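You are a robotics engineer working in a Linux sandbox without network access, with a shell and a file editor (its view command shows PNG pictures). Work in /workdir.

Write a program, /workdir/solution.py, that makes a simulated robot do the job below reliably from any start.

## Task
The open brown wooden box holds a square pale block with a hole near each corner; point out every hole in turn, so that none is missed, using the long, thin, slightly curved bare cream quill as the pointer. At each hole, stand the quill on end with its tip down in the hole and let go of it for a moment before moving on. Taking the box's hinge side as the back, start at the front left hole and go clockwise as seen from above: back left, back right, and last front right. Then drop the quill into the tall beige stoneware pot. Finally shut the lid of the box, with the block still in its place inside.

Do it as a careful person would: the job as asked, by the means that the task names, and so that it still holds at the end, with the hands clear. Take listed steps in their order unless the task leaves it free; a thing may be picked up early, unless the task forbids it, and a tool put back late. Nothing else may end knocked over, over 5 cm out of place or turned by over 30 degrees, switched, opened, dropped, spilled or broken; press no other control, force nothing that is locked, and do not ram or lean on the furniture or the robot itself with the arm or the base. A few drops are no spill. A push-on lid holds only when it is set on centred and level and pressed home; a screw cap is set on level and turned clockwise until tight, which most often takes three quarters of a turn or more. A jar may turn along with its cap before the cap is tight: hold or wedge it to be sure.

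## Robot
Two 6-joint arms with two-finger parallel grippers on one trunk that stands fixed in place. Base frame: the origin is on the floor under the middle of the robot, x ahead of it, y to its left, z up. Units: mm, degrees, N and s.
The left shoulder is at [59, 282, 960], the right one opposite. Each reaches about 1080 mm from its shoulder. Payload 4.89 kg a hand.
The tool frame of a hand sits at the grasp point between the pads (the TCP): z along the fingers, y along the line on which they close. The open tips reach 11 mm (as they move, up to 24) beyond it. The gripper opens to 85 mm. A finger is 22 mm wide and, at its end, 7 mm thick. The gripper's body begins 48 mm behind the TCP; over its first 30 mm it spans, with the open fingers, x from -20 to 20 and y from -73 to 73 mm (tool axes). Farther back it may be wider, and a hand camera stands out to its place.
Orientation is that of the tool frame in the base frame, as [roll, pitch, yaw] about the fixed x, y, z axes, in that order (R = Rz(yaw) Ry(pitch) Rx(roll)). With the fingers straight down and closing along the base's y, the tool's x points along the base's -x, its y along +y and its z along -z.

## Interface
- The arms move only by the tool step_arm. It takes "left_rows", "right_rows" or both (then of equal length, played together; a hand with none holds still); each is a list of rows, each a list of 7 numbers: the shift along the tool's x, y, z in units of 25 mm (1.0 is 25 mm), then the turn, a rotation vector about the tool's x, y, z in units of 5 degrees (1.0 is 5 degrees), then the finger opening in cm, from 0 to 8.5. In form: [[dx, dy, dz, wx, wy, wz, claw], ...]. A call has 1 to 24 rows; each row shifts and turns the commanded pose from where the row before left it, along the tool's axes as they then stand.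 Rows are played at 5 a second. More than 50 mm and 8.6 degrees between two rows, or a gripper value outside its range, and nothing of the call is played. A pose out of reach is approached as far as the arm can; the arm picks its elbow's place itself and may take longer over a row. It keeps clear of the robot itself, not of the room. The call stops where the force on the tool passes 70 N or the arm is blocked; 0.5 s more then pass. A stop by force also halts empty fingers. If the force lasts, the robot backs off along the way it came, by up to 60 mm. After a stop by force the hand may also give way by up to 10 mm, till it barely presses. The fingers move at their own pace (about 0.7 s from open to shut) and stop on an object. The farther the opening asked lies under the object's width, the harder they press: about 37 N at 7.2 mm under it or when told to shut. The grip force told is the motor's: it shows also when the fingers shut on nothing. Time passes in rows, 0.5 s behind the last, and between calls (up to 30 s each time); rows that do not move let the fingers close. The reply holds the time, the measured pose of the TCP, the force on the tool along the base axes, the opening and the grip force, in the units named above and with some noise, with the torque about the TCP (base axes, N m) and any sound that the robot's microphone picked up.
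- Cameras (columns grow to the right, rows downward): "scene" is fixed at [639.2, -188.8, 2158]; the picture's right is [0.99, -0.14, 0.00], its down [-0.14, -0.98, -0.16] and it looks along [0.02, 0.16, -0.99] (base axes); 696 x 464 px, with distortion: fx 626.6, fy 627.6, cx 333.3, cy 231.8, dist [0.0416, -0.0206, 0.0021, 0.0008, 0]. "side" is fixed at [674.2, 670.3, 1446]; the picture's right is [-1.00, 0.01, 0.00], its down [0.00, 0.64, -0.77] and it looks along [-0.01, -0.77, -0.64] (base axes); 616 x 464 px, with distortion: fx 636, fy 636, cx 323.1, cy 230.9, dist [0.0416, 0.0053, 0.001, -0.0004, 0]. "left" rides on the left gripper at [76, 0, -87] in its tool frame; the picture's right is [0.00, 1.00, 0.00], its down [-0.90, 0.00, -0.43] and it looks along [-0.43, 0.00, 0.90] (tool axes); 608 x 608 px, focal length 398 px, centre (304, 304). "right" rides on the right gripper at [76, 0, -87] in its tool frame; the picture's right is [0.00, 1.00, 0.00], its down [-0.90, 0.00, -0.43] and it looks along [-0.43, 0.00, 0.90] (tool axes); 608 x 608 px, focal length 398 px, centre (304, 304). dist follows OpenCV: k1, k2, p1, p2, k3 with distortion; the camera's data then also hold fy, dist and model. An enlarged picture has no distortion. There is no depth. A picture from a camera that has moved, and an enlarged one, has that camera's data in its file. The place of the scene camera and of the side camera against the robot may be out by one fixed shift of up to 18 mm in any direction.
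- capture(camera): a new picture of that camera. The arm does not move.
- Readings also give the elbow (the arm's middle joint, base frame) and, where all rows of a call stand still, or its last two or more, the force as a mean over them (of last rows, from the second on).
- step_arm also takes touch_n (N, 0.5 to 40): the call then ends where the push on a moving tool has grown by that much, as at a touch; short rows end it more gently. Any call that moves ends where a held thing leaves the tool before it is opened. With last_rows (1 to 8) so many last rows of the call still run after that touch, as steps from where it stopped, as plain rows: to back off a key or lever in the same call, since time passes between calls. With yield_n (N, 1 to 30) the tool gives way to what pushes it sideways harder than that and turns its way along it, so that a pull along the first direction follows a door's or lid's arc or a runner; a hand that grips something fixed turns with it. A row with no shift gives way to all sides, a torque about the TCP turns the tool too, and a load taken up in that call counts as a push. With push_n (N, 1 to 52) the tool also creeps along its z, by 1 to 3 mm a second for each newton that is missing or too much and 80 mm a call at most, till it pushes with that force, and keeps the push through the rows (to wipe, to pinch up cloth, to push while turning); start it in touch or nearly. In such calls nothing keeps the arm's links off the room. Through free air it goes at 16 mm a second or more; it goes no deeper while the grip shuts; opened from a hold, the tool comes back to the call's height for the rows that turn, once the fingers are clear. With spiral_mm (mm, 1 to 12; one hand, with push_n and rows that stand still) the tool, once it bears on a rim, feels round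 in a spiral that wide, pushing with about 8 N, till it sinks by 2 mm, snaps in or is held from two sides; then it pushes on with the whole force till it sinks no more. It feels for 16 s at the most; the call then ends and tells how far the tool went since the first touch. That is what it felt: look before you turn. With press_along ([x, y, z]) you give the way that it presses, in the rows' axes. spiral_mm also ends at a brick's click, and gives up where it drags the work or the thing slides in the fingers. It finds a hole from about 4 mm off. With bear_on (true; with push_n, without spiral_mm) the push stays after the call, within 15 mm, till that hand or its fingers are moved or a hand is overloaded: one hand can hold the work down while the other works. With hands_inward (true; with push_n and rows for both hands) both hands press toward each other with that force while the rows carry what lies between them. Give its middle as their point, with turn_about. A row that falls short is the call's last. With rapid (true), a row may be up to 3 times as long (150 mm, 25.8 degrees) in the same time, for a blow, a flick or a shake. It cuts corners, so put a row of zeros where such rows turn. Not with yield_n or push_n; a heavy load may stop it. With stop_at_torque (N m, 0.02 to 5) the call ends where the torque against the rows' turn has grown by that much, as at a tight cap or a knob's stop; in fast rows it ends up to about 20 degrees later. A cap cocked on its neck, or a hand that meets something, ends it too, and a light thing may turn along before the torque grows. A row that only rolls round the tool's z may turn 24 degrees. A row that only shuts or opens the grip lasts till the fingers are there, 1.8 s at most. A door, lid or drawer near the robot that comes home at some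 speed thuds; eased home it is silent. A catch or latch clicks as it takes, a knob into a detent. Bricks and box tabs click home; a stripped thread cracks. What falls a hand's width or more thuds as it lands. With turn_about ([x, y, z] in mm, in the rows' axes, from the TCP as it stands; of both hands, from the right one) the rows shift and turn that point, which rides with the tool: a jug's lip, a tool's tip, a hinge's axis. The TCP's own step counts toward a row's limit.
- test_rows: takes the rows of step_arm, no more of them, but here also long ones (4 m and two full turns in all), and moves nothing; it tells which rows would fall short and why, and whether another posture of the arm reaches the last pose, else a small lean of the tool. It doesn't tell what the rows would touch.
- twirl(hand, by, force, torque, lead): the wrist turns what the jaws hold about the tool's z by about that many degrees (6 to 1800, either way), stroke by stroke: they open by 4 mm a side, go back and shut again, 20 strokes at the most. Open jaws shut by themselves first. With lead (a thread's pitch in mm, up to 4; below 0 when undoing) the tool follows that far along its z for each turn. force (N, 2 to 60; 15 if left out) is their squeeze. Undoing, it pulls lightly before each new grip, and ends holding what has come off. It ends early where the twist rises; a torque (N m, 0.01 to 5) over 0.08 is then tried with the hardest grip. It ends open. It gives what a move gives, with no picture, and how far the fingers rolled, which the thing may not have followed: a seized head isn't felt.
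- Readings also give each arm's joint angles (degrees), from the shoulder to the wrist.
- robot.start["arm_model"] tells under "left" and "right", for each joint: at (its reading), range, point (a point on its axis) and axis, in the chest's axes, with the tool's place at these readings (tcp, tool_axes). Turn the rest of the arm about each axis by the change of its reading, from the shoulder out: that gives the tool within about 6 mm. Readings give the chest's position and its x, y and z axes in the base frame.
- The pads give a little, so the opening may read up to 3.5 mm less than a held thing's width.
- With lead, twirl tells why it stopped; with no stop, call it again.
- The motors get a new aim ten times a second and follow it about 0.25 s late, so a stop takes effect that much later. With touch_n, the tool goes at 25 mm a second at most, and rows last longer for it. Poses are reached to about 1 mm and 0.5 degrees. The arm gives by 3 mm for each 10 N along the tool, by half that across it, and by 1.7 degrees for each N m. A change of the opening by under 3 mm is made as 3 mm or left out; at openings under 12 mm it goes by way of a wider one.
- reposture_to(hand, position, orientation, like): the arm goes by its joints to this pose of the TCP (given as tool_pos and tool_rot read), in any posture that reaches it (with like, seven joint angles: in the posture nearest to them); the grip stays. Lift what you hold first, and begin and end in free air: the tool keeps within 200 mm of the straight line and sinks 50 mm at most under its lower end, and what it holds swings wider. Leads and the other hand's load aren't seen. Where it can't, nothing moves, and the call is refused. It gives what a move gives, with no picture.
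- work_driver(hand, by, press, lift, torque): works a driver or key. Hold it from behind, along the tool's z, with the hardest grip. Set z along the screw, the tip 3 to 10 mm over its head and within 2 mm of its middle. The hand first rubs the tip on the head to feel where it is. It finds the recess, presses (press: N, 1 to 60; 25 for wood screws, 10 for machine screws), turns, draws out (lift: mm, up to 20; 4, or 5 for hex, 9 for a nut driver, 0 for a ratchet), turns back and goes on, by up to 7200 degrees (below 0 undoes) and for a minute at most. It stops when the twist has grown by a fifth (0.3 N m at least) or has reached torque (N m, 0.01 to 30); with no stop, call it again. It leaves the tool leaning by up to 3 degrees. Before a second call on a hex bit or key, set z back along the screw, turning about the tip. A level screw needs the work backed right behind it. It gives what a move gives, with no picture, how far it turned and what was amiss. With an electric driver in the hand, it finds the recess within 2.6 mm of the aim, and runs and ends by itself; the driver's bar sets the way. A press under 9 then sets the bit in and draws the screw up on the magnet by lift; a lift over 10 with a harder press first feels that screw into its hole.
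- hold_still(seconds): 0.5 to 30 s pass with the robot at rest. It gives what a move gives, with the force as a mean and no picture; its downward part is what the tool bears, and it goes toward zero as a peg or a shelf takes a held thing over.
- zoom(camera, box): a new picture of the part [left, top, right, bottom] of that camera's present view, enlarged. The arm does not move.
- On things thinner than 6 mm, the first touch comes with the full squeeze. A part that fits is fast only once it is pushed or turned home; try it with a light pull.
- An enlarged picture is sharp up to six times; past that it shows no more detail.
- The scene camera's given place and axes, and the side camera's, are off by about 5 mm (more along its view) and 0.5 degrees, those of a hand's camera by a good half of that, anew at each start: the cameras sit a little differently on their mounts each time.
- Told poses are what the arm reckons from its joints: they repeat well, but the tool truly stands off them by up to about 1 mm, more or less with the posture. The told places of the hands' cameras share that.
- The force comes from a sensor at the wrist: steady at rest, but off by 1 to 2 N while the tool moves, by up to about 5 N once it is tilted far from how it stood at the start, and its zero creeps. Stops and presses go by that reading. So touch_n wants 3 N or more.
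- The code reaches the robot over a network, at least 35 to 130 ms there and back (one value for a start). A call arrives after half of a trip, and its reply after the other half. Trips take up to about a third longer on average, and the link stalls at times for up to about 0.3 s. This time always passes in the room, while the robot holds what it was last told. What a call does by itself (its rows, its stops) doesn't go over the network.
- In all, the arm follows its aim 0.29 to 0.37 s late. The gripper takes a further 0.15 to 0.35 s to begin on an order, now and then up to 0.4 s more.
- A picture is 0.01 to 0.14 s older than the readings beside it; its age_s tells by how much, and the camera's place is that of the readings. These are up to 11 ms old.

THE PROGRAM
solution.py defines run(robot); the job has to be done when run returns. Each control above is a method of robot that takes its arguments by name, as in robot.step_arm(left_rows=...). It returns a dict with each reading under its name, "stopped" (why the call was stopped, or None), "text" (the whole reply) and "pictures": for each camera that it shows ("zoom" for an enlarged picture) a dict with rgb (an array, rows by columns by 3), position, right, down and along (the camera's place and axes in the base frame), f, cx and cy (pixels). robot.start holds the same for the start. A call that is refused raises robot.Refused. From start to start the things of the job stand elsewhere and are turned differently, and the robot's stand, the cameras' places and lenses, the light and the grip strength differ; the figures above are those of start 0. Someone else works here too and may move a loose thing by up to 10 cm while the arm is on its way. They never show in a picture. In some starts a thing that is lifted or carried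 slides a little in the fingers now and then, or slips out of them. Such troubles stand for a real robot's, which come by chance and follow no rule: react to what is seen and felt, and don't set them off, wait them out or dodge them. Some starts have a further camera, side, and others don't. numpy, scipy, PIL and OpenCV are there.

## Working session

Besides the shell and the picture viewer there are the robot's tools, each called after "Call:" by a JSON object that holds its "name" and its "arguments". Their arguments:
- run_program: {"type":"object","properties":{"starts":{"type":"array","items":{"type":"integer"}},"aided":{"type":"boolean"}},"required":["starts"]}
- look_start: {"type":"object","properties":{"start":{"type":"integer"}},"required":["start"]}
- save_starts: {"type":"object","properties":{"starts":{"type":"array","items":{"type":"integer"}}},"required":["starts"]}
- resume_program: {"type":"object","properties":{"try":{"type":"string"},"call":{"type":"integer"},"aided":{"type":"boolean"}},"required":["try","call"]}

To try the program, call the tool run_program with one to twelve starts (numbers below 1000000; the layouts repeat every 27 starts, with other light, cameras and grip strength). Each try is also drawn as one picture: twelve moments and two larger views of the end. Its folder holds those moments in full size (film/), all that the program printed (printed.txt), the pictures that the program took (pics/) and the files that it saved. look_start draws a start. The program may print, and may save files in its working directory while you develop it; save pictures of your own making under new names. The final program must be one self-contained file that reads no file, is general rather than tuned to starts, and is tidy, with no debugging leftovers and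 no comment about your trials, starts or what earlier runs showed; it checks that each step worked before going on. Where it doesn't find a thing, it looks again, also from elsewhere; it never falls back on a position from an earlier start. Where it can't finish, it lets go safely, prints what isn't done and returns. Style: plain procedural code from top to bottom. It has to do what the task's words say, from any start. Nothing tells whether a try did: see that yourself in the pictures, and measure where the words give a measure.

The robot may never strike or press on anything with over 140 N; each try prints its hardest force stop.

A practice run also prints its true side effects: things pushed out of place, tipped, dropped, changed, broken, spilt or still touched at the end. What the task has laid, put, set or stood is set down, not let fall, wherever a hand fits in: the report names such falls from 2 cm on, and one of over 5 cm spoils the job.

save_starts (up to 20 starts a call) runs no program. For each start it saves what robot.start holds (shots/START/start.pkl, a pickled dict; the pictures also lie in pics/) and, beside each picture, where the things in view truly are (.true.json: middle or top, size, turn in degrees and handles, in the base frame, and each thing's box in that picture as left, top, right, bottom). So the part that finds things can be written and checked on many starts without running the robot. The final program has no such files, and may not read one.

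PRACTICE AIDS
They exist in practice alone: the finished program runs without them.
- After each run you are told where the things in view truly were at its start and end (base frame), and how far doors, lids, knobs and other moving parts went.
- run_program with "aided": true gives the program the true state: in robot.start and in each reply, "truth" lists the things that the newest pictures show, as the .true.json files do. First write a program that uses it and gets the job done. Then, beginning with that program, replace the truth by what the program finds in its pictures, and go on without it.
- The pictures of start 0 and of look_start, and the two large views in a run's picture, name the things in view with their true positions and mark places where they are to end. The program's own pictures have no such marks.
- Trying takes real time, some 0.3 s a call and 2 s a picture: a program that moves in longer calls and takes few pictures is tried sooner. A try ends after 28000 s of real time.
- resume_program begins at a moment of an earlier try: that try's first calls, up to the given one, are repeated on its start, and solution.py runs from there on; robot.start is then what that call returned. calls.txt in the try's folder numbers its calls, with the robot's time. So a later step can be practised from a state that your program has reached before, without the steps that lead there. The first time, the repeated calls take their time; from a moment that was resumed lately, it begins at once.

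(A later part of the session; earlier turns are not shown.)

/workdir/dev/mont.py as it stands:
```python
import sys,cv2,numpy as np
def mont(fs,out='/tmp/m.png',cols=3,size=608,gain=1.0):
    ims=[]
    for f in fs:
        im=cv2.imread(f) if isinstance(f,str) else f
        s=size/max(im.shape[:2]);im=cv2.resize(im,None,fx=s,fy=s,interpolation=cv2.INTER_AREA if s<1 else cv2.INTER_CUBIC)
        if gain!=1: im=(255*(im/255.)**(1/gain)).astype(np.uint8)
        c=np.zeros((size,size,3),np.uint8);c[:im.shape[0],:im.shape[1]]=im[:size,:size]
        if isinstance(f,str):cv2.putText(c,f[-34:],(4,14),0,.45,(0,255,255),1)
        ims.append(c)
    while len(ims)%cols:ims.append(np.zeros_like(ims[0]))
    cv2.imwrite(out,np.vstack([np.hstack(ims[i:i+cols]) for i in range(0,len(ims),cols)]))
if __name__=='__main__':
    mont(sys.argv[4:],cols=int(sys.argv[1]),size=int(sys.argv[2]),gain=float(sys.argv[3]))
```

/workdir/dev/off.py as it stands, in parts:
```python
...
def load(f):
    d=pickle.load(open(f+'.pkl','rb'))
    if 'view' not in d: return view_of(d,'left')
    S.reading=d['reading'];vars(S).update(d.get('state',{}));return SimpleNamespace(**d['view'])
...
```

View /tmp/m.png

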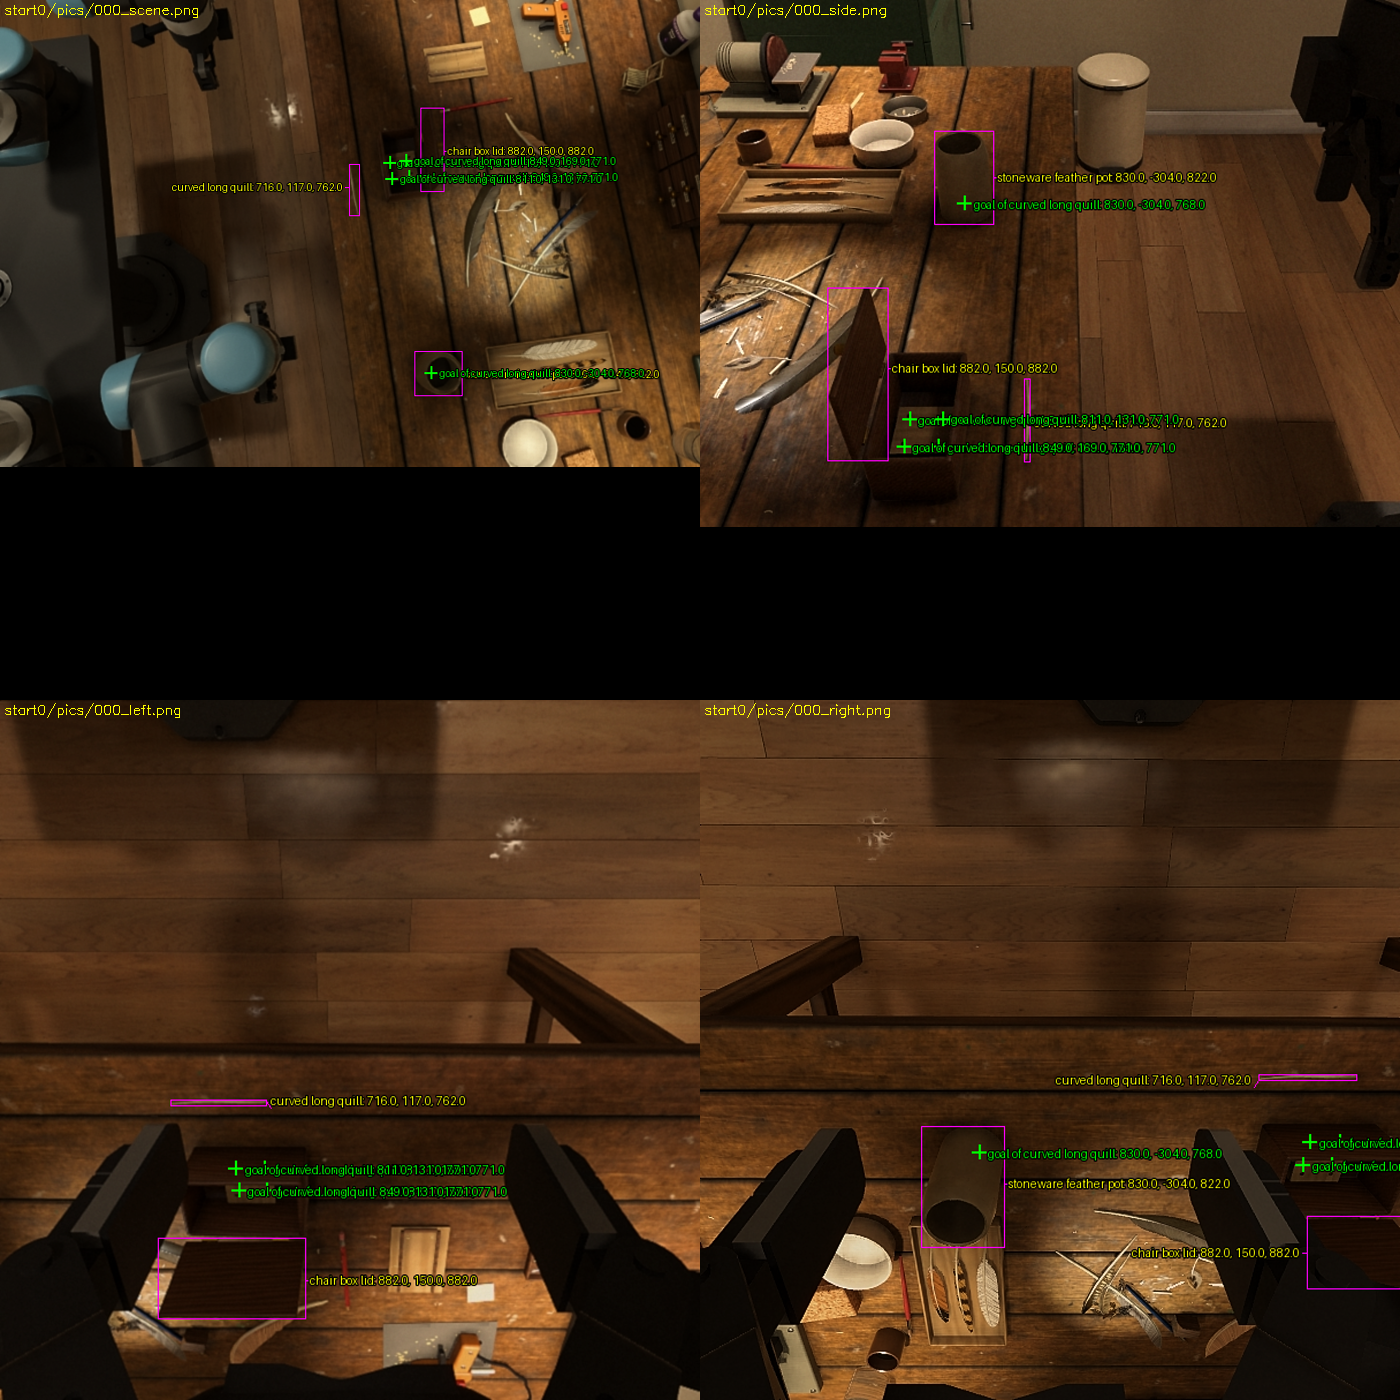

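```bash
cd /workdir; sed -n '/^RAW=\[\]/,$p' runs/012_start3/solution.py; ls runs/010_start0 runs/011_start0 runs/008_start0 runs/009_start0| grep -v pkl | tr '\n' ' '; cat runs/014_start0/printed.txt | head -40; python3 - <<'E'
import json,glob
for s in range(27):
    T={}
    for f in glob.glob(f'/workdir/shots/{s}/pics/*.true.json'):
        for t in json.load(open(f))['things']: T[t['name']]=t
    q=T.get('curved long quill');p=T.get('stoneware feather pot');l=T.get('chair box lid')
    print(s,'Q',q and (q['centre'][:2],q['yaw']),'P',p and p['centre'][:2],'L',l and (l['pivot'][:2],l['axis'][:2],l['now']), 'side' if glob.glob(f'/workdir/shots/{s}/pics/*side.png') else '')
E
```

```text
runs/008_start0: calls.txt film film.png h0.png h0r.png h0rz.png h0s.png h1.png h1r.png h1rz.png h1rzz.png pics pk.png pkz.png printed.txt solution.py  runs/009_start0: 001_cal.png 002_cal.png 003_cal.png 004_cal.png 005_cal.png 006_cal.png 007_cal.png 008_cal.png 009_cal.png 010_cal.png 011_pre.png 012_pre.png 013_pre.png 014_pre.png 015_lift.png 016_lift.png 017_z70.png 018_z70.png 019_z70.png 020_z70.png 021_z30.png 022_z30.png 023_z30.png 024_z30.png 025_z8.png 026_z8.png 027_z8.png 028_z8.png calls.txt film film.png pics printed.txt solution.py  runs/010_start0: 001_cal.png 002_cal.png 003_cal.png 004_cal.png 005_cal.png 006_cal.png 007_cal.png 008_cal.png 009_cal.png 010_cal.png 011_grasp.png 012_grasp.png 013_grasp.png 014_grasp.png 015_stand.png 016_stand.png 017_grasp.png 018_grasp.png 019_grasp.png 020_grasp.png 021_stand.png 022_stand.png 023_grasp.png 024_grasp.png 025_grasp.png 026_grasp.png 027_stand.png 028_stand.png 029_grasp.png 030_grasp.png calls.txt film film.png pics printed.txt solution.py  runs/011_start0: 001_cal.png 002_cal.png 003_cal.png 004_cal.png 005_cal.png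 006_cal.png 007_cal.png 008_cal.png 009_cal.png 010_cal.png 011_grasp.png 012_grasp.png calls.txt film film.png pics printed.txt solution.py k 001_k 002_k
k 003_k
at 92.1 | left [901.5 150.1 931.2] F [0.0, 0.5, -0.1] w 30.4 0.1 t 13.6
k 004_k
shut 92.1 | left [901.5 150.1 931.2] F [-0.2, 0.5, 0.3] w 12.1 18.1 t 15.9
None
70 78.7 | left [870.  149.2 933.7] F [0.2, 0.4, -1.5] w 12.1 17.4 t 18.2
None
45 54.1 | left [835.4 150.2 924.1] F [-1.3, -1.4, 4.1] w 12.1 18.3 t 20.8
None
20 23.3 | left [809.9 150.7 893.3] F [-0.5, 0.7, 0.2] w 12.1 17.1 t 23.3
k 005_k
open -0.0 | left [809.9 150.7 893.2] F [-0.3, 0.6, 0.1] w 29.9 0.1 t 25.6
 [359.1, -356.0, 1256.0]
left joints allow a turn about the tool's z of: [180.0, -160.0]
chest position: [-0.0, -0.1, 960.0]
chest axes: [[1.0, 0.0, 0.0], [0.0, 1.0, 0.0], [0.0, 0.0, 1.0]]
heard: thud
-0.0
shut -0.0 | left [809.9 150.7 893.2] F [-0.4, 0.3, -0.2] w 10.0 0.0 t 30.3
stopped in row 15 (left hand): the force on the tool changed by as much as was asked; the commanded pose now lies on the row's line, as far along as the tool got
0 -0.0 | left [800.5 149.9 877.9] F [-0.7, 0.3, 1.4] w 10.0 0.0 t 34.1
k 006_k
k 007_k 008_k
0 Q ([716.0, 117.0], -86.0) P [830.0, -304.0] L ([877.0, 150.0], [0.0, 1.0], 92.1) side
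1 Q ([807.0, 91.0], -81.0) P [778.0, -77.0] L ([877.0, 250.0], [0.0, 1.0], 92.1) side
2 Q ([731.0, 15.0], -76.0) P [811.0, -158.0] L ([927.0, 200.0], [0.0, 1.0], 92.1) side
3 Q ([770.0, -152.0], -180.0) P [799.0, -315.0] L ([827.0, 150.0], [0.0, 1.0], 92.1) side
4 Q ([839.0, -55.0], 37.0) P [695.0, -189.0] L ([877.0, 200.0], [0.0, 1.0], 92.1) side
5 Q ([682.0, 106.0], 26.0) P [775.0, -81.0] L ([827.0, 250.0], [0.0, 1.0], 92.1) side
6 Q ([723.0, -129.0], -98.0) P [917.0, -386.0] L ([927.0, 200.0], [0.0, 1.0], 92.1) side
7 Q ([702.0, -178.0], -136.0) P [749.0, -331.0] L ([877.0, 200.0], [0.0, 1.0], 92.1) side
8 Q ([890.0, -144.0], 79.0) P [864.0, -334.0] L ([877.0, 250.0], [0.0, 1.0], 92.1) side
9 Q ([744.0, -121.0], -159.0) P [663.0, -214.0] L ([827.0, 200.0], [0.0, 1.0], 92.1) side
10 Q ([732.0, -13.0], 121.0) P [793.0, -282.0] L ([877.0, 150.0], [0.0, 1.0], 92.1) side
11 Q ([680.0, -1.0], -162.0) P [713.0, -175.0] L ([827.0, 150.0], [0.0, 1.0], 92.1) side
12 Q ([743.0, 23.0], -166.0) P [784.0, -150.0] L ([927.0, 250.0], [0.0, 1.0], 92.1) side
13 Q ([778.0, 14.0], -34.0) P [796.0, -381.0] L ([927.0, 200.0], [0.0, 1.0], 92.1) side
14 Q ([794.0, -111.0], -130.0) P [806.0, -448.0] L ([827.0, 150.0], [0.0, 1.0], 92.1) side
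15 Q ([712.0, 139.0], 29.0) P [785.0, -69.0] L ([877.0, 150.0], [0.0, 1.0], 92.1) side
16 Q ([721.0, 16.0], 84.0) P [720.0, -250.0] L ([827.0, 200.0], [0.0, 1.0], 92.1) side
17 Q ([638.0, -176.0], 78.0) P [751.0, 44.0] L ([827.0, 200.0], [0.0, 1.0], 92.1) side
18 Q ([782.0, 6.0], -59.0) P [705.0, -292.0] L ([877.0, 150.0], [0.0, 1.0], 92.1) side
19 Q ([725.0, 125.0], -58.0) P [854.0, -283.0] L ([877.0, 200.0], [0.0, 1.0], 92.1) side
20 Q ([760.0, -193.0], 79.0) P [821.0, -373.0] L ([877.0, 200.0], [0.0, 1.0], 92.1) side
21 Q ([762.0, -15.0], -150.0) P [836.0, -124.0] L ([877.0, 200.0], [0.0, 1.0], 92.1) side
22 Q ([798.0, -100.0], 160.0) P [766.0, -12.0] L ([877.0, 150.0], [0.0, 1.0], 92.1) side
23 Q ([712.0, 99.0], -55.0) P [785.0, -356.0] L ([877.0, 200.0], [0.0, 1.0], 92.1) side
24 Q ([701.0, 72.0], 54.0) P [809.0, -336.0] L ([877.0, 200.0], [0.0, 1.0], 92.1) side
25 Q ([689.0, -204.0], -173.0) P [675.0, -120.0] L ([827.0, 200.0], [0.0, 1.0], 92.1) side
26 Q ([831.0, -66.0], -121.0) P [698.0, 42.0] L ([877.0, 250.0], [0.0, 1.0], 92.1) side
```

```bash
cd /workdir; tail -25 runs/012_start3/solution.py; python3 dev/mont.py 3 500 1.4 runs/009_start0/011_pre.png runs/009_start0/012_pre.png runs/009_start0/014_pre.png runs/010_start0/015_stand.png runs/010_start0/016_stand.png runs/014_start0/002_k.png
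```

```text
_n=[0]
def DBG(tag,*a):
    vs=[x for x in a if isinstance(x,SimpleNamespace) and hasattr(x,'rgb')]
    names=[]
    for v in vs:
        _n[0]+=1;names.append('%03d_%s'%(_n[0],tag))
        if hasattr(S.robot,'capture'):keep(names[-1],v)
    print(tag,*names,*[(list(x) if isinstance(x,dict) else x) for x in a if not(isinstance(x,SimpleNamespace) and hasattr(x,'rgb'))])
def keep(name,v):
    st={k:x for k,x in vars(S).items() if k not in('robot','reading','views','sightings','arms')}
    cv2.imwrite(name+'.png',v.rgb[:,:,::-1]);pickle.dump(dict(view=vars(v),reading={k:x for k,x in S.reading.items() if k not in('pictures','arm_model','text')},state=st),open(name+'.pkl','wb'));return v
def overlay(v,Q=None,tr=None):
    im=(255*(v.rgb[:,:,::-1]/255.)**.7).astype(np.uint8).copy()
    if Q is not None:
        s=np.arange(0,121,4.);P=place(Q,quill_line(s));n=unit(np.cross(Q[1][:,0],P-lens_frame(v)[0]))*np.interp(s,QUILL_X,QUILL_RADIUS)[:,None]
        for u in project(v,np.vstack([P+n,P-n])):cv2.circle(im,tuple(np.round(u*8).astype(int).clip(-9999,9999)),7,(255,255,0),-1,cv2.LINE_AA,3)
    if tr is not None:
        for m in tr.marks:cv2.circle(im,tuple(np.round(project(v,m[1])*8).astype(int)),8 if 0<m[0]<120 else 20,(0,0,255),-1,cv2.LINE_AA,3)
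    return im
def run(robot):
    begin(robot)
    for hand,x,y,roll in (('left',780,130,90),('right',780,-130,-90),('right',780,-250,90),('left',780,130,-90),('left',720,250,0),('right',720,-250,0)):
        eye=np.array([x,y,1180.]);p=viewing_pose(hand,eye,np.array([x+(120 if roll==0 else 0),y,760.]),roll)
        if p is None:print('none',hand,x,y);continue
        travel(hand,p);DBG('sv',look(hand),hand,p[0],p[1][:,0])
```

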